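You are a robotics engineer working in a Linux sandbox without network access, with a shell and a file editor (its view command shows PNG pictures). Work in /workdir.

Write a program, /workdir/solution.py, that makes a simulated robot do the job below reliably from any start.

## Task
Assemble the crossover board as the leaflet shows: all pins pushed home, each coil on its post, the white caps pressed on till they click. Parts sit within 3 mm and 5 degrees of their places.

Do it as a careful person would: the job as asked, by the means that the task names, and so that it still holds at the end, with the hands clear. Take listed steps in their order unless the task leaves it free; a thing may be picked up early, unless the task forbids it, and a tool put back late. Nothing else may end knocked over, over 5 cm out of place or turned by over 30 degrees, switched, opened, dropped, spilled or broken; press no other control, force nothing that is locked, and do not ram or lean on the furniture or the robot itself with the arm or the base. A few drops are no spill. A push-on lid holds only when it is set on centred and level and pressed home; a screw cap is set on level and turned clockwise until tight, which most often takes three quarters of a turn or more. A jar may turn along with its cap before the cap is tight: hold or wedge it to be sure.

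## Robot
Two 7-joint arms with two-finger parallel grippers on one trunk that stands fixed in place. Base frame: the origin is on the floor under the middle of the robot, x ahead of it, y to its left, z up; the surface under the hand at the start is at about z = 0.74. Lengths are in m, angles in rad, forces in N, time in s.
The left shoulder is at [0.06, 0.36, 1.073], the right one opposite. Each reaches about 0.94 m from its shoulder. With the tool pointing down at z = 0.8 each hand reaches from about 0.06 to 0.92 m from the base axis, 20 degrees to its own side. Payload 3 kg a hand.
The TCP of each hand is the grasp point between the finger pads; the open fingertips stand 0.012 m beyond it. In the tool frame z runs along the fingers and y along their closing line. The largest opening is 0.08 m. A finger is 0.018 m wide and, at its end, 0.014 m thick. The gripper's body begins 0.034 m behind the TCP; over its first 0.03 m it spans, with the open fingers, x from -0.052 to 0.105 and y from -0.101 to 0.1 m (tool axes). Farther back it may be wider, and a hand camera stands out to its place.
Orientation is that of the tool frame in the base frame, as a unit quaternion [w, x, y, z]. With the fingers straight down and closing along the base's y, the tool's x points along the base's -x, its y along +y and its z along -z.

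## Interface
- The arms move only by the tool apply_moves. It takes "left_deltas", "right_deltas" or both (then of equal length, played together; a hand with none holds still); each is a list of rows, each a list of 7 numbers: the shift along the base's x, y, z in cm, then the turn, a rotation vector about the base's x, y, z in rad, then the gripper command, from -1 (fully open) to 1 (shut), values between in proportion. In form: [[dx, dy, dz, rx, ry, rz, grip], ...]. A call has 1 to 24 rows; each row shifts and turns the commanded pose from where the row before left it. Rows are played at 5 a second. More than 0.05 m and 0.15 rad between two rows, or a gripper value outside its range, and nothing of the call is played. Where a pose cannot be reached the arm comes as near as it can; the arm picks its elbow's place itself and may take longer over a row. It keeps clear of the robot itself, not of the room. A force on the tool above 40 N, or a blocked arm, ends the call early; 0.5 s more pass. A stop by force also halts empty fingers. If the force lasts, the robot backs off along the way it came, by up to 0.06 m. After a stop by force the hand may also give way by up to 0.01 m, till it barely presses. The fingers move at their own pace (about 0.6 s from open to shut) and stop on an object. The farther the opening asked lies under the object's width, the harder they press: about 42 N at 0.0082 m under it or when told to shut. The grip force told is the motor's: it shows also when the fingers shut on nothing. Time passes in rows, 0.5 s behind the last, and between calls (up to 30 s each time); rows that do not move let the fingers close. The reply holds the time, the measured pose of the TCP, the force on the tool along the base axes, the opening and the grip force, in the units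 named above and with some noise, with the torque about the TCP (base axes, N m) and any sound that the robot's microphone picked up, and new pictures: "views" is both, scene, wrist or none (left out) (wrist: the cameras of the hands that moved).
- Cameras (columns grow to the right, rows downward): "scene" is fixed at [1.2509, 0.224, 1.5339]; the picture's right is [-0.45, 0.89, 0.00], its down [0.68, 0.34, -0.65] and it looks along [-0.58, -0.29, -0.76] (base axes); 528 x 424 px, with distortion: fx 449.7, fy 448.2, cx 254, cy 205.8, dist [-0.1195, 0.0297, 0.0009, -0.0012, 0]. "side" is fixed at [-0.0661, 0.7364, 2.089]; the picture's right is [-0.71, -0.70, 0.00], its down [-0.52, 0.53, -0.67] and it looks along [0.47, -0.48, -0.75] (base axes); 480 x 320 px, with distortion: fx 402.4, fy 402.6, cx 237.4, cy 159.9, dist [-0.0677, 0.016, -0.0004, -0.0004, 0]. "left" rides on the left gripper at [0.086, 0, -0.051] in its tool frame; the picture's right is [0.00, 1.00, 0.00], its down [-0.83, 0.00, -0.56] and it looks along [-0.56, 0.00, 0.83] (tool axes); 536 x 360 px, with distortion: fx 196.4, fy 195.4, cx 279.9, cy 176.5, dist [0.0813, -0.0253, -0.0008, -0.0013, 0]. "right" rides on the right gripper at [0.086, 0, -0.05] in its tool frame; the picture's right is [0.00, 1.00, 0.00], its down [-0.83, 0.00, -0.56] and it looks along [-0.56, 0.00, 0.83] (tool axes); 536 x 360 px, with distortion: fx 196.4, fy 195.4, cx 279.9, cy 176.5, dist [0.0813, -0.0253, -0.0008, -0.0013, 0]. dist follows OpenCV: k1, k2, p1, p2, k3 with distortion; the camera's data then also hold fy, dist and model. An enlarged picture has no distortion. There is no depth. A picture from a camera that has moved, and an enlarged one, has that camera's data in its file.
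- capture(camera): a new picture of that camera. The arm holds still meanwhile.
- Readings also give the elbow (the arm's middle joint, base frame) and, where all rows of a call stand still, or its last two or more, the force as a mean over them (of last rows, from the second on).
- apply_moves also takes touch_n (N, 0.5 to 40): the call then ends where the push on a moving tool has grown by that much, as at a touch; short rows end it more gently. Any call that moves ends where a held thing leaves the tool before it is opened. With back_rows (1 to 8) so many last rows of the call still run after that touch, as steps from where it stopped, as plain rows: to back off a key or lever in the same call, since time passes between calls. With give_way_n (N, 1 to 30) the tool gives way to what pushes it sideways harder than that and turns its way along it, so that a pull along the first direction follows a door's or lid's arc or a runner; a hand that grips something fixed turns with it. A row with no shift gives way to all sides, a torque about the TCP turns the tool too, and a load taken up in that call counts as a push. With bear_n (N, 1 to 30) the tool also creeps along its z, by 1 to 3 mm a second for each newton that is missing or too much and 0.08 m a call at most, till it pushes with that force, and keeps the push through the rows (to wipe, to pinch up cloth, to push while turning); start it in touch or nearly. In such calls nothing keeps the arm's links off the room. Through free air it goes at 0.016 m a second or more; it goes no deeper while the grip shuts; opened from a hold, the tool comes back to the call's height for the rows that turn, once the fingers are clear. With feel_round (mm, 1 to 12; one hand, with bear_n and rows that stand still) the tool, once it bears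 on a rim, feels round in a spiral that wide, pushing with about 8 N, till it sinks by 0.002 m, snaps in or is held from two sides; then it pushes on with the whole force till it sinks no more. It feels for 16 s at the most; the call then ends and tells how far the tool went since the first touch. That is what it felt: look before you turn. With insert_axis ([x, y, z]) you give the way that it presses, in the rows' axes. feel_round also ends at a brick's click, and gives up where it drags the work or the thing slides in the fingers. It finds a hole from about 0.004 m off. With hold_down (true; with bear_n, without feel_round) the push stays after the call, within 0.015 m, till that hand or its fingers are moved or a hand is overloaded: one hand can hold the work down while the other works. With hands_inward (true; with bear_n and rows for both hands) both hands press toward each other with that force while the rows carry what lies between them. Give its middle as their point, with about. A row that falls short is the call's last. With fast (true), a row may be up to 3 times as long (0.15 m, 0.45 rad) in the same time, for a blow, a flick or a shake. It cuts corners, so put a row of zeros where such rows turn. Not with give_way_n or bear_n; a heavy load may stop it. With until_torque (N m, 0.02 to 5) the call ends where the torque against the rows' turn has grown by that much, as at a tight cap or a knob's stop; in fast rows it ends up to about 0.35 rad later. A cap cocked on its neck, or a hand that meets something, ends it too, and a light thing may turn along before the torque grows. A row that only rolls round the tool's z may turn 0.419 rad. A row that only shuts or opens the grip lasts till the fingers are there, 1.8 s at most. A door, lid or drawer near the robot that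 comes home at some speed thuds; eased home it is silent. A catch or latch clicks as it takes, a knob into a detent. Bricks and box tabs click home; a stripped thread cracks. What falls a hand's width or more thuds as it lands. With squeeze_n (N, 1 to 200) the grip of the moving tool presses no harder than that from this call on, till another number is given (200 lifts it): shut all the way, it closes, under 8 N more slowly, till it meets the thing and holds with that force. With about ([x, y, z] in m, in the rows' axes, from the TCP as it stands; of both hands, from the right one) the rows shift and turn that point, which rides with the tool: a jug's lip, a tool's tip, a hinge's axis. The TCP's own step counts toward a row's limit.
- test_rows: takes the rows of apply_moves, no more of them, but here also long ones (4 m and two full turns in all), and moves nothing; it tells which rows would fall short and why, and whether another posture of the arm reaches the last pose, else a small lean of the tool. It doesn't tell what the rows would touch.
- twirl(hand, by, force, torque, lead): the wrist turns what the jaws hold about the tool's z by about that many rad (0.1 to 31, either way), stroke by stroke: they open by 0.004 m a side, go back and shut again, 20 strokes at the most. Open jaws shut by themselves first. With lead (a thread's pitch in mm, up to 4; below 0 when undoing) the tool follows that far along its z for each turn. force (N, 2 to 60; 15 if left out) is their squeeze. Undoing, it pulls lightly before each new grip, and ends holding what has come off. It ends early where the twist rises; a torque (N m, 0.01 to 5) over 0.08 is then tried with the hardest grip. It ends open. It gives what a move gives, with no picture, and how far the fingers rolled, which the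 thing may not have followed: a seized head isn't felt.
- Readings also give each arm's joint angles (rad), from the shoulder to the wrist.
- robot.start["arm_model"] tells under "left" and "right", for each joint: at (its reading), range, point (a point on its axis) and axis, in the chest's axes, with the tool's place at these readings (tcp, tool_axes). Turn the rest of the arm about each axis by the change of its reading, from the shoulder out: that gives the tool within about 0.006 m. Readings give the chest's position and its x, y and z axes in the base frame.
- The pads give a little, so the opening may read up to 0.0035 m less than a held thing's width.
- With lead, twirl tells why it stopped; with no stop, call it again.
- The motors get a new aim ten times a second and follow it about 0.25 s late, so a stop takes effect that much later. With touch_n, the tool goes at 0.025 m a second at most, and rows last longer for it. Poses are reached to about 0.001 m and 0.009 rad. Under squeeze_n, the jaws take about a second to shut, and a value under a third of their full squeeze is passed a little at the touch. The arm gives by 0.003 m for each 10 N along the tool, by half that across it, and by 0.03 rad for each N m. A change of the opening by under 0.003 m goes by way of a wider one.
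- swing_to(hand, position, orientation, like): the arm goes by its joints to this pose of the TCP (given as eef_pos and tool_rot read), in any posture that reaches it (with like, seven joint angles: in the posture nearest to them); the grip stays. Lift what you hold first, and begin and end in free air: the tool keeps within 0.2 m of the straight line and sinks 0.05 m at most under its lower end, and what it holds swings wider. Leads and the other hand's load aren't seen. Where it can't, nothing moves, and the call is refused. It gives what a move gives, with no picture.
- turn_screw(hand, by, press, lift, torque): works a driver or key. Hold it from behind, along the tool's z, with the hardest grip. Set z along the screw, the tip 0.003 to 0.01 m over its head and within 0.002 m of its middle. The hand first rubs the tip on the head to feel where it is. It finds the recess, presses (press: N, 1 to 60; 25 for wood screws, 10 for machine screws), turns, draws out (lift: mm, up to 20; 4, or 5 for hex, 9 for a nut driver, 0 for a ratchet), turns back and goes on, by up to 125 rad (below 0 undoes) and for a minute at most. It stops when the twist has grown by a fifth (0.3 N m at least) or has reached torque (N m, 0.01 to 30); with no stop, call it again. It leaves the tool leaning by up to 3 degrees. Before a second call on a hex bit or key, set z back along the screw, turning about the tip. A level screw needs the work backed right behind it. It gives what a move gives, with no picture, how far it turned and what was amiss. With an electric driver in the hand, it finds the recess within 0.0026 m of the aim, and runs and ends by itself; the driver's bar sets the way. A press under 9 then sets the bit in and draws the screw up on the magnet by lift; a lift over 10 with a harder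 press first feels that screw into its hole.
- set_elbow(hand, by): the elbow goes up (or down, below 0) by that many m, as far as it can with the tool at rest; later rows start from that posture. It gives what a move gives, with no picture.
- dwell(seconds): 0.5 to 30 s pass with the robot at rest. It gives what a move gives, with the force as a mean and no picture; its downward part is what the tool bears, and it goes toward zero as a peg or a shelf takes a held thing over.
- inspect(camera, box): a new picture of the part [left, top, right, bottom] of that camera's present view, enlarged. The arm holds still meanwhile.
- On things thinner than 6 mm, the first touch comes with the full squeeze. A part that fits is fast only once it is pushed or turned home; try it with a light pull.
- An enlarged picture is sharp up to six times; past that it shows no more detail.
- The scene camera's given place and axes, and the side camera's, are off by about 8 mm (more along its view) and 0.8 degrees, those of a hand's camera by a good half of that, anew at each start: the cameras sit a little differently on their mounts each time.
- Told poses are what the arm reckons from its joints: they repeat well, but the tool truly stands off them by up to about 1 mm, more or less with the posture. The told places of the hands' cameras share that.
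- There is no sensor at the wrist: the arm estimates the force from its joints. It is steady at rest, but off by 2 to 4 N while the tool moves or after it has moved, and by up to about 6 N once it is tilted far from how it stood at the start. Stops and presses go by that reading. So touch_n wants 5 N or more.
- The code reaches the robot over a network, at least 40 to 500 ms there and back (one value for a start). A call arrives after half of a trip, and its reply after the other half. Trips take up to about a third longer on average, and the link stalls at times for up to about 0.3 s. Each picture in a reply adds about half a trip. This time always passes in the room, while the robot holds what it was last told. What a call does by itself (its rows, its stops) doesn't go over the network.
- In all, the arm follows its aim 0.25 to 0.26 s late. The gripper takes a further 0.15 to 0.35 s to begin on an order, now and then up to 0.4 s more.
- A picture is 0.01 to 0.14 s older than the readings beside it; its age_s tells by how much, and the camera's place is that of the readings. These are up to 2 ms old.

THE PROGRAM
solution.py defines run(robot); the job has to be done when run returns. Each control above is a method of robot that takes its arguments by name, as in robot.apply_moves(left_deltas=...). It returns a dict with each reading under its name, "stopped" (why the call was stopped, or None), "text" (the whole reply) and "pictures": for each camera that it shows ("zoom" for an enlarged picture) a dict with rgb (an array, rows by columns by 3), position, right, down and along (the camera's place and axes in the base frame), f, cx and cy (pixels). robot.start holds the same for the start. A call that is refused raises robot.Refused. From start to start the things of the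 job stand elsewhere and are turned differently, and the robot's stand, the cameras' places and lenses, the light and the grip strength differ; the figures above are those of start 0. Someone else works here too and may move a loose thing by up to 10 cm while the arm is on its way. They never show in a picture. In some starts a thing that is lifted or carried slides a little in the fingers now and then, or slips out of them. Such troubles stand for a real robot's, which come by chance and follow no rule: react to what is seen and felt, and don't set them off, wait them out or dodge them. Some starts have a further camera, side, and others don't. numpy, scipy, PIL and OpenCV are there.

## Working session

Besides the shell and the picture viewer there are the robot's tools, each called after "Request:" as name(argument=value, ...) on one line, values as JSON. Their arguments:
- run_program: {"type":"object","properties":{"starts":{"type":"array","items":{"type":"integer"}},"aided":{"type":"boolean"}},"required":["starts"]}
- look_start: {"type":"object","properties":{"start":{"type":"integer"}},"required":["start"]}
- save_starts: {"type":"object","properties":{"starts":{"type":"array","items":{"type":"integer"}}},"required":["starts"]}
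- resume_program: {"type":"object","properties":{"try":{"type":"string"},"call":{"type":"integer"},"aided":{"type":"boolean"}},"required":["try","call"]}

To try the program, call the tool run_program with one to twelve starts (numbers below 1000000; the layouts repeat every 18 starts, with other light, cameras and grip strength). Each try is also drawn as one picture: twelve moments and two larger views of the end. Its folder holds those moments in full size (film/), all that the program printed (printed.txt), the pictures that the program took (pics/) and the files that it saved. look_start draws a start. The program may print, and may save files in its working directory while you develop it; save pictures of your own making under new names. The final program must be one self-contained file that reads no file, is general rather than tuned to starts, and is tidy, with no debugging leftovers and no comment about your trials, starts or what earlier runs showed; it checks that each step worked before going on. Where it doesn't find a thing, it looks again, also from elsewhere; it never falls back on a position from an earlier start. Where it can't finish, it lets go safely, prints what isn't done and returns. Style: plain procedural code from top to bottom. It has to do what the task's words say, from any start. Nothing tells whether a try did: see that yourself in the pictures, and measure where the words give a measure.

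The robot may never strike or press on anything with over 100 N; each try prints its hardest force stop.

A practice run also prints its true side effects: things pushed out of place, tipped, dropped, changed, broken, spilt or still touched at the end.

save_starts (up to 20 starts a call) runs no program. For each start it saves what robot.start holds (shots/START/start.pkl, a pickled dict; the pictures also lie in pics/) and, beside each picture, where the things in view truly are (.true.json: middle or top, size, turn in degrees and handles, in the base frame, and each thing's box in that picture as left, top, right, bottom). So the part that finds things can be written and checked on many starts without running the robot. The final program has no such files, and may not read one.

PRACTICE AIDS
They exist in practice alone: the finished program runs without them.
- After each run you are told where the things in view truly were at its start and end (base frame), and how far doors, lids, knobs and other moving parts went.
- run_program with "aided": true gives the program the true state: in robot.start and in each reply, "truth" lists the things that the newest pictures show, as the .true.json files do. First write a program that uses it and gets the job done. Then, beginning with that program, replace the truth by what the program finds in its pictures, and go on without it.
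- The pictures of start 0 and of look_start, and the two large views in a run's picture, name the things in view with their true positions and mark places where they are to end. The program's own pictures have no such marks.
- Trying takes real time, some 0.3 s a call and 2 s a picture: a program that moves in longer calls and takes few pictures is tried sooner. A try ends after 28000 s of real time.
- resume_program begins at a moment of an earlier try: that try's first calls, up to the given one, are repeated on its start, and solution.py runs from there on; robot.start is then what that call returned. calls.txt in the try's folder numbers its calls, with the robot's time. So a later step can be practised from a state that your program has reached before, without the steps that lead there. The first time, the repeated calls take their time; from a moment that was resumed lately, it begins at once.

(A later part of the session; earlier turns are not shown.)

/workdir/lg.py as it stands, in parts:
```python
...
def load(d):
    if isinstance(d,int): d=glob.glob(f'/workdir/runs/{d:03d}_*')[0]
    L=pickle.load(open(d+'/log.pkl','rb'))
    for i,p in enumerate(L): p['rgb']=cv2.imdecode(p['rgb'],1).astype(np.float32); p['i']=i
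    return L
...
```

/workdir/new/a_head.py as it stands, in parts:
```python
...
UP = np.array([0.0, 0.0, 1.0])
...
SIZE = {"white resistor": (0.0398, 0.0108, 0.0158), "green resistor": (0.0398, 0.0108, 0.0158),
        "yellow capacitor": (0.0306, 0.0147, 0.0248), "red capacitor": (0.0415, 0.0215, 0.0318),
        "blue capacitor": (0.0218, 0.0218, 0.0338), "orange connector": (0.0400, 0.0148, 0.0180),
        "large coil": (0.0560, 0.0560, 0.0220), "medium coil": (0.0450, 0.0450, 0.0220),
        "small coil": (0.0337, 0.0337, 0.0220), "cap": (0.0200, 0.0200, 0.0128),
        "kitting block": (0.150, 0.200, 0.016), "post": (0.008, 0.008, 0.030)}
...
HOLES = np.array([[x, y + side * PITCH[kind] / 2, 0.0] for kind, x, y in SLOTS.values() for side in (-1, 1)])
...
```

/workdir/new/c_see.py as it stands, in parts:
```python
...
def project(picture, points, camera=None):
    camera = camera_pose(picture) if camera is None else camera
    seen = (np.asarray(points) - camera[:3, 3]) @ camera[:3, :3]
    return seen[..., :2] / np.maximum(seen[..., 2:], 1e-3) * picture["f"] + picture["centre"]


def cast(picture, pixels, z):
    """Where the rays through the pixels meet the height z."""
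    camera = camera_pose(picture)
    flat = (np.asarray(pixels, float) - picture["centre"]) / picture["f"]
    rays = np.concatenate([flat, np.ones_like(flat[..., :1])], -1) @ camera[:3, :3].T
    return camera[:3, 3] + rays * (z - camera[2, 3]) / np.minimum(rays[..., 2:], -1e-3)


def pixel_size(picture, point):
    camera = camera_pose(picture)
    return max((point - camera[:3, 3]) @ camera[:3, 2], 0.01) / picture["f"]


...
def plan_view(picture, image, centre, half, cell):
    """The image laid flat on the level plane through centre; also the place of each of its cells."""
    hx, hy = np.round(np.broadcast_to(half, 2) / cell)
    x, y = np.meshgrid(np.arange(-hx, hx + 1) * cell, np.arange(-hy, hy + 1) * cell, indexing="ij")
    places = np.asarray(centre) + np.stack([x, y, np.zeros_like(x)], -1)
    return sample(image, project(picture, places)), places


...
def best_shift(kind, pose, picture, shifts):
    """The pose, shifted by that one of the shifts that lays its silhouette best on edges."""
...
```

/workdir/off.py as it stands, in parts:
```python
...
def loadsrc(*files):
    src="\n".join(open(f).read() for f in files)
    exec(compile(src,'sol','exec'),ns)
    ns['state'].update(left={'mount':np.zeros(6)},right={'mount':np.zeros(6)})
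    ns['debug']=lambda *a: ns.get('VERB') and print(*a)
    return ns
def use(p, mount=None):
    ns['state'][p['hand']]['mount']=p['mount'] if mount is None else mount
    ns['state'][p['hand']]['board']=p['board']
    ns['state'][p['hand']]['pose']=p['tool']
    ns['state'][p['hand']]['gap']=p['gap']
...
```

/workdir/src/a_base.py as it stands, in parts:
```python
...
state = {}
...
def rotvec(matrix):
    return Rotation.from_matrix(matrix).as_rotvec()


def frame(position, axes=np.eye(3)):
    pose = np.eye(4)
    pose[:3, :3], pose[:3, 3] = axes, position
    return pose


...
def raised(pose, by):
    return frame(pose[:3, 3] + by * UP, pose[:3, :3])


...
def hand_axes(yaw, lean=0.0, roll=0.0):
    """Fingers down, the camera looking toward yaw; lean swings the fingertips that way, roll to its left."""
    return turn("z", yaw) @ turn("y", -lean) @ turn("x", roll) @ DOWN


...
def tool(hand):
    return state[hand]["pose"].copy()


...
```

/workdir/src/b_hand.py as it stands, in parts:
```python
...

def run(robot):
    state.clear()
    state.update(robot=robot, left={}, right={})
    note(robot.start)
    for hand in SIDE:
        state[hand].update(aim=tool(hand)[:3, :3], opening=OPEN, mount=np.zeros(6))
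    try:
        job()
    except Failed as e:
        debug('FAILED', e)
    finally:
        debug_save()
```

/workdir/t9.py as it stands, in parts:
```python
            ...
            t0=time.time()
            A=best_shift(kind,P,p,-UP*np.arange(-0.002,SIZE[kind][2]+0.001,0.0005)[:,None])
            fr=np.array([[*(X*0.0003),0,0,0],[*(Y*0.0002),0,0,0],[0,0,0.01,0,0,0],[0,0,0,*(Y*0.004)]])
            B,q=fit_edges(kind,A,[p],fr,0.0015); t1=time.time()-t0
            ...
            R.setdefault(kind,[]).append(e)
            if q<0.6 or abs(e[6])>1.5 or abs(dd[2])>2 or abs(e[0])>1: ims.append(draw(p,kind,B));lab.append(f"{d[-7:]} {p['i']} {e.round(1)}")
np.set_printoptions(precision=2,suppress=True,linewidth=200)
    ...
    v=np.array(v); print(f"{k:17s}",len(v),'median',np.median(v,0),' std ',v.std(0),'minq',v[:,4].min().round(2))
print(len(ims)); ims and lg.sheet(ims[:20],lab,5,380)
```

View /workdir/pics/m.png

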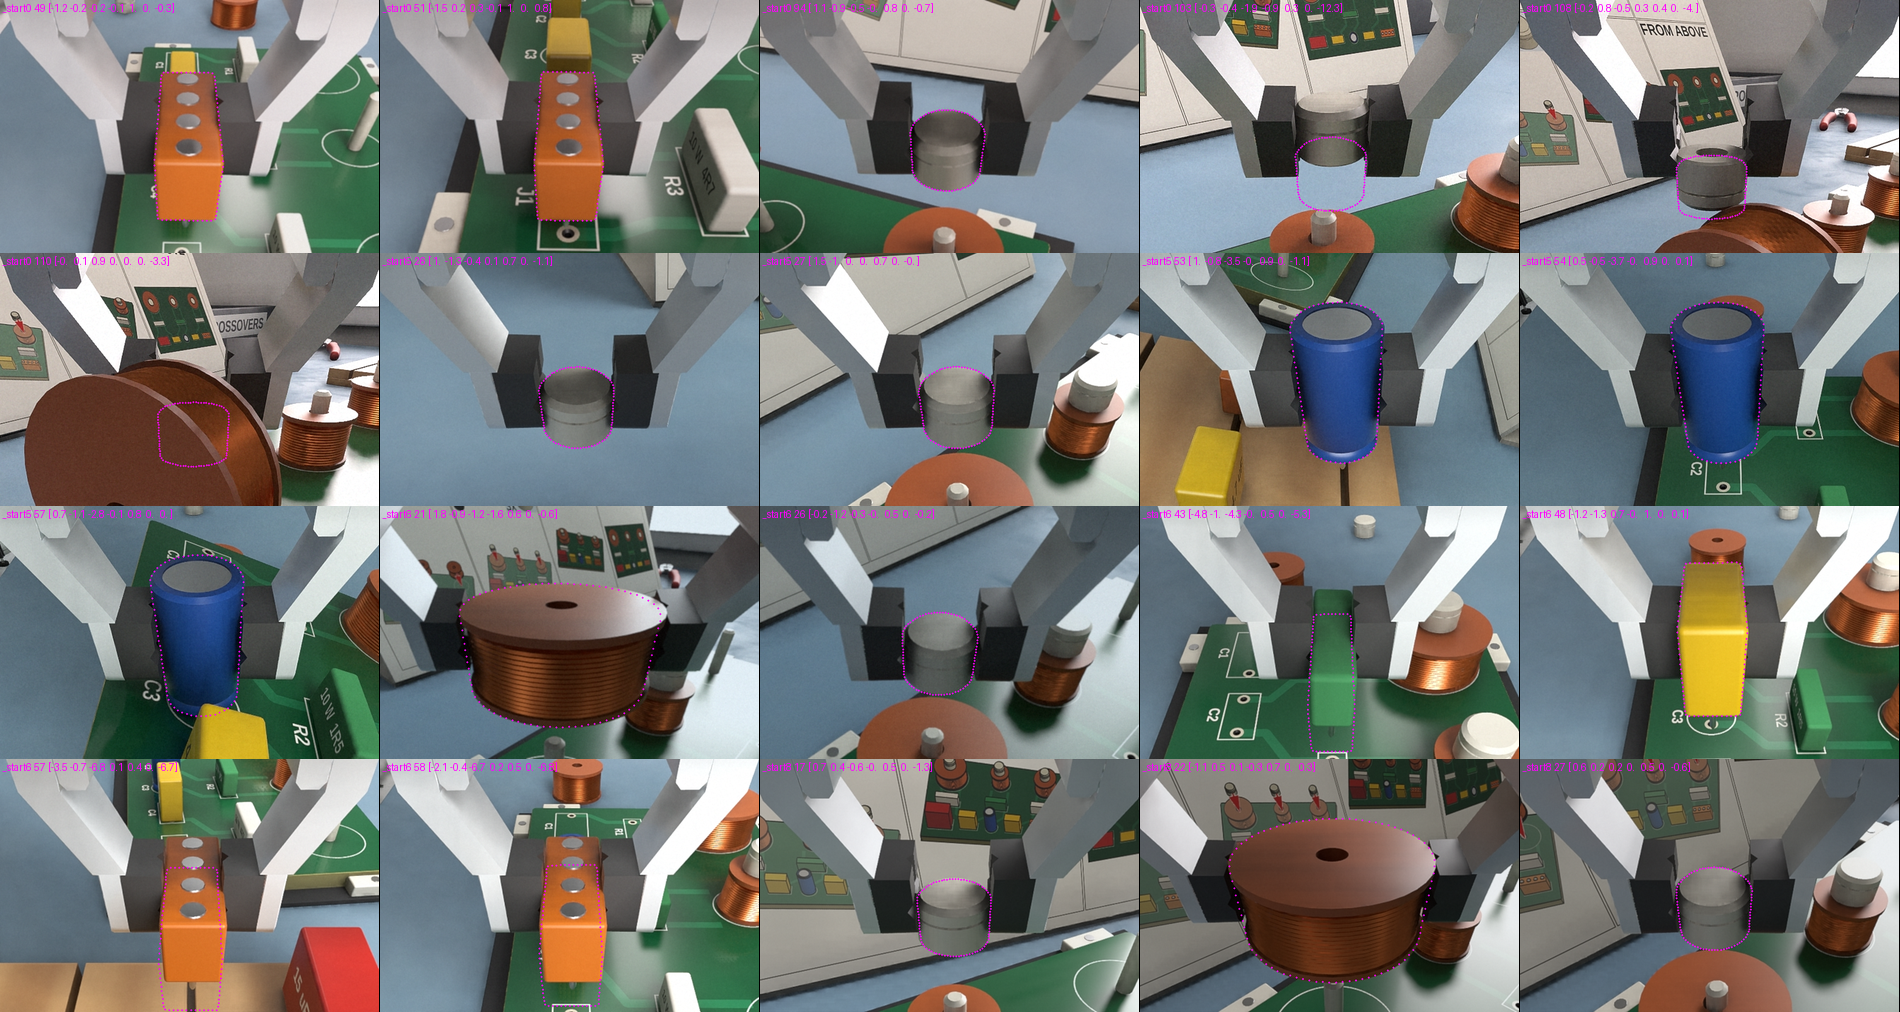

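```bash
cd /workdir && python3 - <<'E'
s=open('t9.py').read()
s=s.replace("A=best_shift(kind,P,p,-UP*np.arange(-0.002,SIZE[kind][2]+0.001,0.0005)[:,None])","A=best_shift(kind,P,p,np.array([y*Y-z*UP for y in np.linspace(-0.0014,0.0014,5) for z in np.arange(-0.002,SIZE[kind][2],0.0006)]))").replace("[*(Y*0.0002),0,0,0]","[*(Y*0.002),0,0,0]").replace("if q<0.6 or abs(e[6])>1.5 or abs(dd[2])>2 or abs(e[0])>1:","if q<0.45 or abs(e[6])>1.5 or abs(e[0])>1.5:").replace("if ims and","if 0 and").replace("print(len(ims))","print(lab)")
open('t9.py','w').write(s)
E
python3 t9.py
cat > new/d_board.py <<'E'

# ---------------------------------------------------------------- the board and the cameras' mounts

def hole_scores(picture, centre, half, cell):
    """How much each place near centre looks like a dark hole in a light pad, on the green or in glare."""
    n = int(round(0.0040 / cell))
    r = np.hypot(*np.meshgrid(np.arange(-n, n + 1), np.arange(-n, n + 1))) * cell
    blur = max(0.0003, 0.8 * pixel_size(picture, centre)) / cell
    flat, places = plan_view(picture, picture["rgb"][..., 0], centre, np.asarray(half) + n * cell, cell)
    scores = []
    for ground in (-0.6, 0.6):
        pad = cv2.GaussianBlur(np.select([r < 0.0018, r < 0.0034], [-1.0, 1.0], ground).astype(np.float32), (0, 0), blur)
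        clear = cv2.matchTemplate(flat, pad, cv2.TM_CCOEFF) > 3 * np.abs(pad - pad.mean()).sum()
        scores.append(cv2.matchTemplate(flat, pad, cv2.TM_CCOEFF_NORMED) * clear)
    return np.maximum(*scores), places[n:-n, n:-n]


def find_hole(picture, near, radius):
    """The pixel of the hole within radius of near, or None."""
    cell = 0.0002
    scores, places = hole_scores(picture, near, radius, cell)
    i, j = np.unravel_index(scores.argmax(), scores.shape)
    if scores[i, j] < 0.55 or not (0 < i < scores.shape[0] - 1 and 0 < j < scores.shape[1] - 1):
        return None
    peak = [(a - c) / (2 * (a + c - 2 * b) - 1e-9) for a, b, c in (scores[i - 1:i + 2, j], scores[i, j - 1:j + 2])]
    return project(picture, places[i, j] + cell * np.array([*peak, 0.0]))


def match_holes(picture, centre, half):
    """Find the board's pattern among the holes near centre; returns which holes are seen and their pixels."""
    scores, places = hole_scores(picture, centre, half, 0.0006)
    peaks = (scores == cv2.dilate(scores, np.ones((9, 9)))) & (scores > 0.5)
    spots = places[peaks][np.argsort(-scores[peaks])[:60]]
    seen, pattern = spots @ [1, 1j, 0], HOLES @ [1, 1j, 0]
    best = np.zeros(len(HOLES), bool), None
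    for a, b in [(0, 5), (1, 4), (7, 11), (6, 10), (0, 8), (3, 14), (2, 11)]:
        stretch = (seen[None] - seen[:, None]) / (pattern[b] - pattern[a])
        for i, j in np.argwhere((np.abs(np.abs(stretch) - 1) < 0.08) & (np.abs(np.angle(stretch)) < 0.8)):
            gaps = np.abs(seen[i] + stretch[i, j] * (pattern - pattern[a])[:, None] - seen)
            if (gaps.min(1) < 0.0025).sum() > best[0].sum():
                best = gaps.min(1) < 0.0025, gaps.argmin(1)
    return (HOLES[best[0]], project(picture, spots[best[1][best[0]]])) if best[0].sum() >= 10 else None

E
cat > t10.py <<'E'
from off import *
import time
globals().update(loadsrc('new/a_head.py','new/c_see.py','new/d_board.py'))
for d in sorted(glob.glob('runs/00[68]_*')):
    L=lg.load(d); out=[]
    for p in L:
        if p['tag'] in('findboard','cal'):
            use(p,np.zeros(6)); t0=time.time()
            m=match_holes(p,np.array([0.73,0,0.7535]),(0.15,0.22) if p['tag']=='findboard' else (0.09,0.15))
            if m is None: out.append('-'); continue
            c=cast(p,m[1],0.7535)-m[0]-[0.745,-0.005,0.7535]
            out.append(f"{p['tag'][0]}{len(m[0])}({np.abs(c).max()*1000:.0f})")
    print(d[5:],' '.join(out),round(time.time()-t0,2))
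E
python3 t10.py
```

```text
white resistor    16 median [-0.13 -0.21  0.67  0.17  0.84  0.02  0.41]  std  [0.45 0.74 0.42 0.17 0.05 0.   0.47] minq 0.79
green resistor    14 median [ 0.2   0.06  0.08  0.04  0.98  0.02 -0.05]  std  [0.38 0.69 0.37 0.15 0.02 0.   0.49] minq 0.91
yellow capacitor  16 median [-0.17 -0.06  0.26  0.05  1.    0.03  0.09]  std  [0.33 0.74 0.22 0.08 0.02 0.   0.35] minq 0.94
orange connector  15 median [-0.21 -0.21  0.18 -0.08  0.99  0.02  0.22]  std  [0.46 0.69 0.25 0.11 0.02 0.   0.46] minq 0.92
blue capacitor    16 median [ 0.17 -0.55 -0.02  0.    0.88  0.03  0.07]  std  [0.34 0.7  4.97 0.06 0.05 0.   0.49] minq 0.78
red capacitor     16 median [-0.46 -0.1   0.41 -0.    0.98  0.03  0.22]  std  [0.44 0.83 8.13 0.08 0.06 0.   0.49] minq 0.79
medium coil       3 median [-0.26 -0.54  0.21 -0.31  0.84  0.03 -0.22]  std  [0.24 0.74 0.12 0.04 0.04 0.   0.35] minq 0.79
small coil        16 median [-0.09  0.37  0.4  -0.23  0.86  0.03 -0.09]  std  [0.4  0.9  0.4  0.23 0.04 0.   0.53] minq 0.78
large coil        16 median [-0.01  0.51  0.07 -0.41  0.82  0.03 -0.33]  std  [0.73 0.93 0.53 0.56 0.07 0.   0.46] minq 0.63
cap               34 median [ 0.13  0.45  0.03 -0.01  0.71  0.02 -0.48]  std  [0.61 0.93 0.57 0.34 0.16 0.   2.15] minq 0.07
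['_start0 51 [-1.5  0.2  0.3 -0.1  1.   0.   0.8]', '_start0 103 [ -1.3  -0.8  -1.5  -0.9   0.4   0.  -11.9]', '_start0 108 [-0.3  0.8 -0.3  1.7  0.5  0.  -3.8]', '_start0 110 [-0.   2.2  0.4  0.   0.1  0.  -3.9]', '_start5 27 [ 1.7 -1.2 -0.1 -0.1  0.7  0.  -0.2]', '_start6 21 [ 2.3 -1.2 -1.4 -1.9  0.6  0.  -0.9]', '_start8 17 [ 0.4  0.5 -0.4  0.   0.4  0.  -1.1]', 'start12 65 [ -2.    0.3 -24.    0.    0.8   0.   -0.3]']
006_start0 f16(5) c16(5) c16(6) c16(5) c16(5) c16(5) c16(3) c15(5) c16(4) c16(6) c16(4) c16(5) c16(4) c15(4) c14(4) 0.02
008_start10 f16(4) c16(4) c16(4) c16(3) c16(4) c15(7) c14(6) c16(10) c16(10) c16(12) c16(9) c16(8) c15(7) 0.02
008_start11 f16(9) c16(10) c16(10) c16(9) c16(8) c16(7) c16(8) c16(2) c16(2) c16(2) c16(2) c16(2) c15(2) 0.02
008_start12 f16(7) c16(8) c16(6) c16(9) c16(7) c15(6) c14(9) c16(3) c16(6) c16(5) c16(4) c15(3) c14(5) 0.02
008_start13 f16(5) f16(5) f16(6) f16(8) - f11(6) 0.04
008_start14 f16(12) f16(13) f16(7) f16(16) - - 0.03
008_start5 f16(10) c16(10) c16(12) c16(9) c16(11) c15(10) c14(10) c16(6) c16(6) c16(6) c16(4) c16(4) c15(4) 0.02
008_start6 f16(6) c16(7) c16(7) c16(7) c16(8) c14(8) c14(8) c16(3) c16(4) c16(4) c16(4) c16(3) c14(6) 0.02
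008_start7 f16(7) f16(9) f16(11) f16(7) - f11(7) 0.03
008_start8 f16(4) c16(4) c16(5) c16(4) c16(6) c15(6) c15(7) c16(8) c16(8) c16(11) c16(10) c14(7) c14(7) 0.02
008_start9 f16(7) c16(6) c16(8) c16(8) c16(8) c15(7) c14(12) c16(6) c16(6) c16(5) c16(5) c15(4) c14(4) 0.02
```

```bash
cd /workdir && python3 - <<'E'
s=open('src/b_test.py').read()
body='''
def rows_to(hand, *poses):
    here, rows = tool(hand), []
    for pose in poses:
        rows.append([*map(float, 100 * (pose - here)[:3, 3]), *map(float, rotvec(pose[:3, :3] @ here[:3, :3].T)), -1.0]); here = pose
    return rows

def job():
    hand = "right"
    import time
    for P, yaw, lean in [([0.7, -0.3, 0.77], 0, 0), ([0.95, -0.3, 0.77], 0, 0), ([0.56, -0.2, 0.76], 3.2, -0.94), ([0.60, -0.05, 0.76], 3.3, -0.94), ([0.60, 0.05, 0.76], 3.5, -0.94), ([0.60, 0.05, 0.76], 3.9, -0.94), ([0.60, -0.05, 0.76], 2.4, -0.94),([0.60, -0.3, 0.77], 0, 0.65),([0.56, -0.3, 0.77], 0, 0.65),([0.60, -0.3, 0.77], 1.5, 0.65),([0.66, -0.3, 0.77], -1.5, 0.65), ([0.6, -0.3, 0.77], -2.3, 0)]:
        g = frame(P, hand_axes(yaw, lean)); t0 = time.time()
        r = state["robot"].test_rows(right_deltas=rows_to(hand, frame([0.6, -0.25, 0.92], hand_axes(yaw / 2)), raised(g, 0.08), g))
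        print(P, yaw, lean, {k: v for k, v in r.items() if k != "text"}, r["text"][:400], round(time.time() - t0, 1))

'''
open('src/b_hand.py','w').write(body+s[s.index('def run(robot)'):])
E
cat src/a_base.py src/dbg.py src/b_hand.py > solution.py; python3 -c "import solution"
```

```text
(no output)
```

Request:
run_program(starts=[0], aided=true)

```text
start 0: the program ran to its end; ended at 1 s after 12 calls; force stops 0; side effects: none; picture: runs/011_start0/film.png
truly, at the start (base frame, m): large coil middle [0.831, 0.256, 0.751], turned -77.0 degrees; small coil middle [0.746, 0.33, 0.751], turned -83.0 degrees; medium coil middle [0.741, 0.218, 0.751], turned -68.0 degrees; white resistor middle [0.721, -0.272, 0.76], turned -92.0 degrees; green resistor middle [0.768, -0.35, 0.76], turned -92.0 degrees; white resistor middle [0.718, -0.348, 0.76], turned -92.0 degrees; red capacitor middle [0.871, -0.278, 0.768], turned -92.0 degrees; yellow capacitor middle [0.771, -0.274, 0.765], turned -92.0 degrees; blue capacitor middle [0.868, -0.354, 0.769], turned -92.0 degrees; yellow capacitor middle [0.818, -0.352, 0.765], turned -92.0 degrees; orange connector middle [0.821, -0.276, 0.761], turned -92.0 degrees; coil cap middle [0.587, 0.205, 0.746], turned -94.0 degrees; coil cap middle [0.632, 0.242, 0.746], turned -91.0 degrees; coil cap middle [0.623, 0.294, 0.746], turned -69.0 degrees; kitting block middle [0.795, -0.313, 0.748], turned -92.0 degrees; crossover board middle [0.745, -0.005, 0.764], turned -90.0 degrees
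truly, at the end (base frame, m): large coil middle [0.831, 0.256, 0.751], turned -77.0 degrees; small coil middle [0.746, 0.33, 0.751], turned -83.0 degrees; medium coil middle [0.741, 0.218, 0.751], turned -68.0 degrees; white resistor middle [0.721, -0.272, 0.76], turned -92.0 degrees; green resistor middle [0.768, -0.35, 0.76], turned -92.0 degrees; white resistor middle [0.718, -0.348, 0.76], turned -92.0 degrees; red capacitor middle [0.871, -0.278, 0.768], turned -92.0 degrees; yellow capacitor middle [0.771, -0.274, 0.765], turned -92.0 degrees; blue capacitor middle [0.868, -0.354, 0.769], turned -92.0 degrees; yellow capacitor middle [0.818, -0.352, 0.765], turned -92.0 degrees; orange connector middle [0.821, -0.276, 0.761], turned -92.0 degrees; coil cap middle [0.587, 0.205, 0.746], turned -94.0 degrees; coil cap middle [0.632, 0.242, 0.746], turned -91.0 degrees; coil cap middle [0.623, 0.294, 0.746], turned -69.0 degrees; kitting block middle [0.795, -0.313, 0.748], turned -92.0 degrees; crossover board middle [0.745, -0.005, 0.764], turned -90.0 degrees
p_z': [0.744, 0.784]}], 'pictures': {}} every row is in reach 0.2
[0.6, -0.3, 0.77] -2.3 0 {'stopped': None, 'every row is in reach': '', 'truth': [{'name': 'large coil', 'centre': [0.831, 0.256, 0.751], 'size': [0.056, 0.056, 0.022], 'yaw': -77.0, 'tilt': 0, 'foot_top_z': [0.74, 0.762]}, {'name': 'small coil', 'centre': [0.746, 0.33, 0.751], 'size': [0.034, 0.034, 0.022], 'yaw': -83.0, 'tilt': 0, 'foot_top_z': [0.74, 0.762]}, {'name': 'medium coil', 'centre': [0.741, 0.218, 0.751], 'size': [0.045, 0.045, 0.022], 'yaw': -68.0, 'tilt': 0, 'foot_top_z': [0.74, 0.762]}, {'name': 'white resistor', 'centre': [0.721, -0.272, 0.76], 'size': [0.04, 0.011, 0.023], 'yaw': -92.0, 'tilt': 0, 'foot_top_z': [0.749, 0.772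]}, {'name': 'green resistor', 'centre': [0.768, -0.35, 0.76], 'size': [0.04, 0.011, 0.023], 'yaw': -92.0, 'tilt': 0, 'foot_top_z': [0.749, 0.772]}, {'name': 'white resistor', 'centre': [0.718, -0.348, 0.76], 'size': [0.04, 0.011, 0.023], 'yaw': -92.0, 'tilt': 0, 'foot_top_z': [0.749, 0.772]}, {'name': 'red capacitor', 'centre': [0.871, -0.278, 0.768], 'size': [0.042, 0.022, 0.039], 'yaw': -92.0, 'tilt': 0, 'foot_top_z': [0.749, 0.788]}, {'name': 'yellow capacitor', 'centre': [0.771, -0.274, 0.765], 'size': [0.031, 0.015, 0.032], 'yaw': -92.0, 'tilt': 0, 'foot_top_z': [0.749, 0.781]}, {'name': 'blue capacitor', 'centre': [0.868, -0.354, 0.769], 'size': [0.022, 0.022, 0.041], 'yaw': -92.0, 'tilt': 0, 'foot_top_z': [0.749, 0.79]}, {'name': 'yellow capacitor', 'centre': [0.818, -0.352, 0.765], 'size': [0.031, 0.015, 0.032], 'yaw': -92.0, 'tilt': 0, 'foot_top_z': [0.749, 0.781]}, {'name': 'orange connector', 'centre': [0.821, -0.276, 0.761], 'size': [0.04, 0.015, 0.025], 'yaw': -92.0, 'tilt': 0, 'foot_top_z': [0.749, 0.774]}, {'name': 'coil cap', 'centre': [0.587, 0.205, 0.746], 'size': [0.02, 0.02, 0.013], 'yaw': -94.0, 'tilt': 0, 'foot_top_z': [0.74, 0.753]}, {'name': 'coil cap', 'centre': [0.632, 0.242, 0.746], 'size': [0.02, 0.02, 0.013], 'yaw': -91.0, 'tilt': 0, 'foot_top_z': [0.74, 0.753]}, {'name': 'coil cap', 'centre': [0.623, 0.294, 0.746], 'size': [0.02, 0.02, 0.013], 'yaw': -69.0, 'tilt': 0, 'foot_top_z': [0.74, 0.753]}, {'name': 'kitting block', 'centre': [0.795, -0.313, 0.748], 'size': [0.15, 0.2, 0.016], 'yaw': -92.0, 'tilt': 0, 'foot_top_z': [0.74, 0.756]}, {'name': 'crossover board', 'centre': [0.745, -0.005, 0.764], 'size': [0.26, 0.17, 0.04], 'yaw': -90.0, 'tilt': 0, 'foot_top_z': [0.744, 0.784]}], 'pictures': {}} every row is in reach 0.2
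```

```bash
cd /workdir && ls -la new src runs | head -80 && cat new/a_head.py
```

```text
new:
total 32
drwxr-xr-x 2 agent agent  4096 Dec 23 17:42 .
drwxr-xr-x 8 agent agent  4096 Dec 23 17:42 ..
-rw-r--r-- 1 agent agent  8147 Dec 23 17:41 a_head.py
-rw-r--r-- 1 agent agent 10060 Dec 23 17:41 c_see.py
-rw-r--r-- 1 agent agent  2525 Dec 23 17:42 d_board.py

runs:
total 140
drwxr-xr-x 35 agent agent 4096 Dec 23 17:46 .
drwxr-xr-x  8 agent agent 4096 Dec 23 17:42 ..
drwxr-xr-x  3 agent agent 4096 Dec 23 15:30 002_start2
drwxr-xr-x  4 agent agent 4096 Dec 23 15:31 003_start0
drwxr-xr-x  4 agent agent 4096 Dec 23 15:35 004_start0
drwxr-xr-x  4 agent agent 4096 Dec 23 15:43 005_start0
drwxr-xr-x  4 agent agent 4096 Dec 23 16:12 006_start0
drwxr-xr-x  4 agent agent 4096 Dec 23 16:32 007_start1
drwxr-xr-x  4 agent agent 4096 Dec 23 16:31 007_start2
drwxr-xr-x  4 agent agent 4096 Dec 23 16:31 007_start3
drwxr-xr-x  4 agent agent 4096 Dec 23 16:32 007_start4
drwxr-xr-x  4 agent agent 4096 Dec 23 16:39 008_start10
drwxr-xr-x  4 agent agent 4096 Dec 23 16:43 008_start11
drwxr-xr-x  4 agent agent 4096 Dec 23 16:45 008_start12
drwxr-xr-x  4 agent agent 4096 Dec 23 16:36 008_start13
drwxr-xr-x  4 agent agent 4096 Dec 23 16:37 008_start14
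drwxr-xr-x  4 agent agent 4096 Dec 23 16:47 008_start5
drwxr-xr-x  4 agent agent 4096 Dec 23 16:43 008_start6
drwxr-xr-x  4 agent agent 4096 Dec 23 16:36 008_start7
drwxr-xr-x  4 agent agent 4096 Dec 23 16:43 008_start8
drwxr-xr-x  4 agent agent 4096 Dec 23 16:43 008_start9
drwxr-xr-x  4 agent agent 4096 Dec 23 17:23 009_start100
drwxr-xr-x  4 agent agent 4096 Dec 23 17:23 009_start101
drwxr-xr-x  4 agent agent 4096 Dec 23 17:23 009_start102
drwxr-xr-x  4 agent agent 4096 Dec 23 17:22 009_start103
drwxr-xr-x  4 agent agent 4096 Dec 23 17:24 009_start104
drwxr-xr-x  4 agent agent 4096 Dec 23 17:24 009_start105
drwxr-xr-x  4 agent agent 4096 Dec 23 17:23 009_start106
drwxr-xr-x  4 agent agent 4096 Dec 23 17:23 009_start107
drwxr-xr-x  4 agent agent 4096 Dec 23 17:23 009_start108
drwxr-xr-x  4 agent agent 4096 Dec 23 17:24 009_start109
drwxr-xr-x  4 agent agent 4096 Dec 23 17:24 009_start110
drwxr-xr-x  4 agent agent 4096 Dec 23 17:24 009_start111
drwxr-xr-x  4 agent agent 4096 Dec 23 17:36 010_start0
drwxr-xr-x  4 agent agent 4096 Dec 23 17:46 011_start0

src:
total 56
drwxr-xr-x 2 agent agent  4096 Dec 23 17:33 .
drwxr-xr-x 8 agent agent  4096 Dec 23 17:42 ..
-rw-r--r-- 1 agent agent 14631 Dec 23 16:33 a_base.py
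-rw-r--r-- 1 agent agent  7645 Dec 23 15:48 b_aided.py
-rw-r--r-- 1 agent agent  1319 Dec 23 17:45 b_hand.py
-rw-r--r-- 1 agent agent  6474 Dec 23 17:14 b_slip.py
-rw-r--r-- 1 agent agent  6639 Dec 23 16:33 b_test.py
-rw-r--r-- 1 agent agent  1208 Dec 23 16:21 dbg.py
"""Assemble the crossover board: resistors, capacitors and connector, then the coils, then their caps.

Each hand camera is first calibrated on the board's holes. Every part is then found in the pictures,
gripped in a way that is within reach and clear of everything else, checked in the fingers, and pressed
home by touch. A part that is moved, slides or falls is looked for again and, if need be, stood up.
Lengths are in m, angles in rad and forces in N; a pose is a 4 x 4 matrix in the base frame.
"""
import cv2
import numpy as np
from scipy.optimize import least_squares
from scipy.spatial.transform import Rotation

# ---------------------------------------------------------------- the robot

SIDE = {"left": 1, "right": -1}
SHOULDER = {"left": np.array([0.06, 0.36, 1.073]), "right": np.array([0.06, -0.36, 1.073])}
ARM = 0.708                                   # shoulder to wrist, a little short of stretched
OPEN = 0.08
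UP = np.array([0.0, 0.0, 1.0])
DOWN = np.diag([-1.0, 1.0, -1.0])             # fingers down, closing along y, camera toward the robot
CAMERA_AT = np.array([0.0862, 0.0, -0.0508])  # the hand camera in the tool frame
CAMERA_AXES = np.array([[0.0, -0.8269, -0.5623], [1.0, 0.0, 0.0], [0.0, -0.5623, 0.8269]])
# The hand as boxes (x, y and z ranges in the tool frame); a finger's y counts from its pad.
FINGER = [((-0.009, 0.009), (0.0, 0.014), (-0.006, 0.012)), ((-0.010, 0.010), (0.010, 0.020), (-0.016, -0.008)),
          ((-0.010, 0.010), (0.014, 0.027), (-0.034, -0.016))]
PALM = [((-0.019, 0.019), (-0.101, 0.101), (-0.060, -0.034)), ((-0.028, 0.028), (-0.101, 0.101), (-0.105, -0.070)),
        ((-0.050, -0.028), (-0.017, 0.017), (-0.079, -0.043)), ((0.078, 0.093), (-0.014, 0.014), (-0.060, -0.047)),
        ((0.093, 0.107), (-0.014, 0.014), (-0.075, -0.063))]

# ---------------------------------------------------------------- the parts
# A part's frame has its origin under the middle of its body, x along its row of pins and z up.

SIZE = {"white resistor": (0.0398, 0.0108, 0.0158), "green resistor": (0.0398, 0.0108, 0.0158),
        "yellow capacitor": (0.0306, 0.0147, 0.0248), "red capacitor": (0.0415, 0.0215, 0.0318),
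        "blue capacitor": (0.0218, 0.0218, 0.0338), "orange connector": (0.0400, 0.0148, 0.0180),
        "large coil": (0.0560, 0.0560, 0.0220), "medium coil": (0.0450, 0.0450, 0.0220),
        "small coil": (0.0337, 0.0337, 0.0220), "cap": (0.0200, 0.0200, 0.0128),
        "kitting block": (0.150, 0.200, 0.016), "post": (0.008, 0.008, 0.030)}
PITCH = {"white resistor": 0.0320, "green resistor": 0.0320, "yellow capacitor": 0.0239,
         "red capacitor": 0.0373, "blue capacitor": 0.0100, "orange connector": 0.0299}
PIN = 0.007
COILS = ("medium coil", "small coil", "large coil")
GROOVES = (-0.075, -0.025, 0.025, 0.075)      # they run along the kitting block's x
# Ranges of hue (degrees) and saturation, and the least brightness, once the table looks like TABLE_RGB.
TABLE_RGB = np.array([110.0, 140.0, 165.0])
WHITE, COPPER = ((-60, 300), (0.0, 0.19), 90), ((8, 29), (0.42, 1.0), 25)
COLOUR = {"white resistor": WHITE, "cap": WHITE, "post": WHITE, **dict.fromkeys(COILS, COPPER),
          "green resistor": ((115, 160), (0.33, 1.0), 35), "yellow capacitor": ((41, 72), (0.38, 1.0), 55),
          "red capacitor": ((-15, 11), (0.36, 1.0), 35), "blue capacitor": ((215, 260), (0.42, 1.0), 35),
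          "orange connector": ((12, 31), (0.60, 1.0), 75), "kitting block": ((26, 41), (0.22, 0.60), 55)}

# ---------------------------------------------------------------- the board, as the leaflet shows it
# The board's frame has its origin in the middle of the top face, x toward the posts and y toward C1.

TABLE = 0.74
BOARD_RISE = 0.0135                           # the top face above the table
HOLDER = (0.101, 0.146)                       # half the length and width of what the board lies in
SLOTS = {"R1": ("white resistor", -0.0076, 0.0893), "R2": ("green resistor", -0.0076, -0.0008),
         "R3": ("white resistor", -0.0076, -0.0906), "C2": ("yellow capacitor", -0.0535, 0.0451),
         "C4": ("yellow capacitor", -0.0535, -0.0418), "J1": ("orange connector", -0.0535, -0.0967),
         "C3": ("blue capacitor", -0.0535, 0.0021), "C1": ("red capacitor", -0.0535, 0.0971)}
POSTS = {"medium coil": (0.0470, -0.0906), "small coil": (0.0470, -0.0008), "large coil": (0.0470, 0.0893)}
HOLES = np.array([[x, y + side * PITCH[kind] / 2, 0.0] for kind, x, y in SLOTS.values() for side in (-1, 1)])
STEPS = {**{name: (kind, (x, y, 0.0)) for name, (kind, x, y) in SLOTS.items()},   # in the leaflet's order
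         **{coil: (coil, (x, y, 0.0)) for coil, (x, y) in POSTS.items()},
         **{"cap on the " + coil: ("cap", (x, y, SIZE[coil][2])) for coil, (x, y) in POSTS.items()}}

state = {}


class Failed(Exception):
    """A step could not be done."""


# ---------------------------------------------------------------- geometry

def turn(axis, angle):
    return Rotation.from_euler(axis, angle).as_matrix()


def rotvec(matrix):
    return Rotation.from_matrix(matrix).as_rotvec()


def frame(position, axes=np.eye(3)):
    pose = np.eye(4)
    pose[:3, :3], pose[:3, 3] = axes, position
    return pose


def nudge(step):
    """The pose for a shift step[:3] and a rotation vector step[3:6]."""
    return frame(step[:3], cv2.Rodrigues(np.array(step[3:6], float))[0])


def apply(pose, points):
    return np.asarray(points, float) @ pose[:3, :3].T + pose[:3, 3]


def raised(pose, by):
    return frame(pose[:3, 3] + by * UP, pose[:3, :3])


def at_height(pose, z):
    return raised(pose, z - pose[2, 3])


def heading(pose):
    return np.arctan2(pose[1, 0], pose[0, 0])


def tilt(pose):
    return np.arccos(np.clip(pose[2, 2], -1, 1))


def apart(a, b):
    """The level distance between two points."""
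    return np.hypot(a[0] - b[0], a[1] - b[1])


def around(point, half, up=0.0):
    """The corners of a box that stands on the point."""
    hx, hy = np.broadcast_to(half, 2)
    return np.asarray(point) + np.array([[x, y, z] for x in (-hx, hx) for y in (-hy, hy) for z in (0, up)])


def is_round(kind):
    return SIZE[kind][0] == SIZE[kind][1]


def corners(kind):
    """Points whose hull is the part's body, with its rounded edges."""
    length, width, height = SIZE[kind]
    if is_round(kind):
        bevel = {"cap": 0.0013, "blue capacitor": 0.001, "post": 0.001}.get(kind, 0.0002)
        angles = np.linspace(0, 2 * np.pi, 36, endpoint=False)
        rings = [(width / 2, 0.0), (width / 2, height - bevel), (width / 2 - bevel, height)]
        return np.vstack([np.c_[r * np.cos(angles), r * np.sin(angles), np.full(36, z)] for r, z in rings])
    bevel = 0.0006 if kind in PITCH else 0.0001
    return np.vstack([around([0, 0, dz], (length / 2 - dx, width / 2 - dy), height - 2 * dz)
                      for dx, dy, dz in bevel * (1 - np.eye(3))])


def pins(kind):
    """The tips of the part's pins."""
    return np.array([[side * PITCH[kind] / 2, 0, -PIN] for side in (-1, 1) if kind in PITCH]).reshape(-1, 3)


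def middle(kind, pose):
    return apply(pose, [0, 0, SIZE[kind][2] / 2])


def lowest(kind, pose):
    return apply(pose, np.vstack([corners(kind), pins(kind)]))[:, 2].min()


def hand_axes(yaw, lean=0.0, roll=0.0):
    """Fingers down, the camera looking toward yaw; lean swings the fingertips that way, roll to its left."""
    return turn("z", yaw) @ turn("y", -lean) @ turn("x", roll) @ DOWN


def bearing(hand, points):
    way = np.asarray(points)[..., :2] - SHOULDER[hand][:2]
    return np.arctan2(way[..., 1], way[..., 0])


def twist(hand, poses):
    """How far the wrist is turned inward, toward the other hand, at these poses."""
    yaw = np.arctan2(-poses[..., 0, 1], poses[..., 1, 1])
    return (SIDE[hand] * (bearing(hand, poses[..., :3, 3]) - yaw) + 2.35) % (2 * np.pi) - 2.35


def reaches(hand, poses, arm=ARM):
    """Whether the arm is long enough for these poses."""
    axis = poses[..., :3, 2]
    way = poses[..., :3, 3] - 0.207 * axis - SHOULDER[hand]
    along = (way * axis).sum(-1)
    return np.hypot(along, np.linalg.norm(way - along[..., None] * axis, axis=-1) - 0.088) <= arm
```

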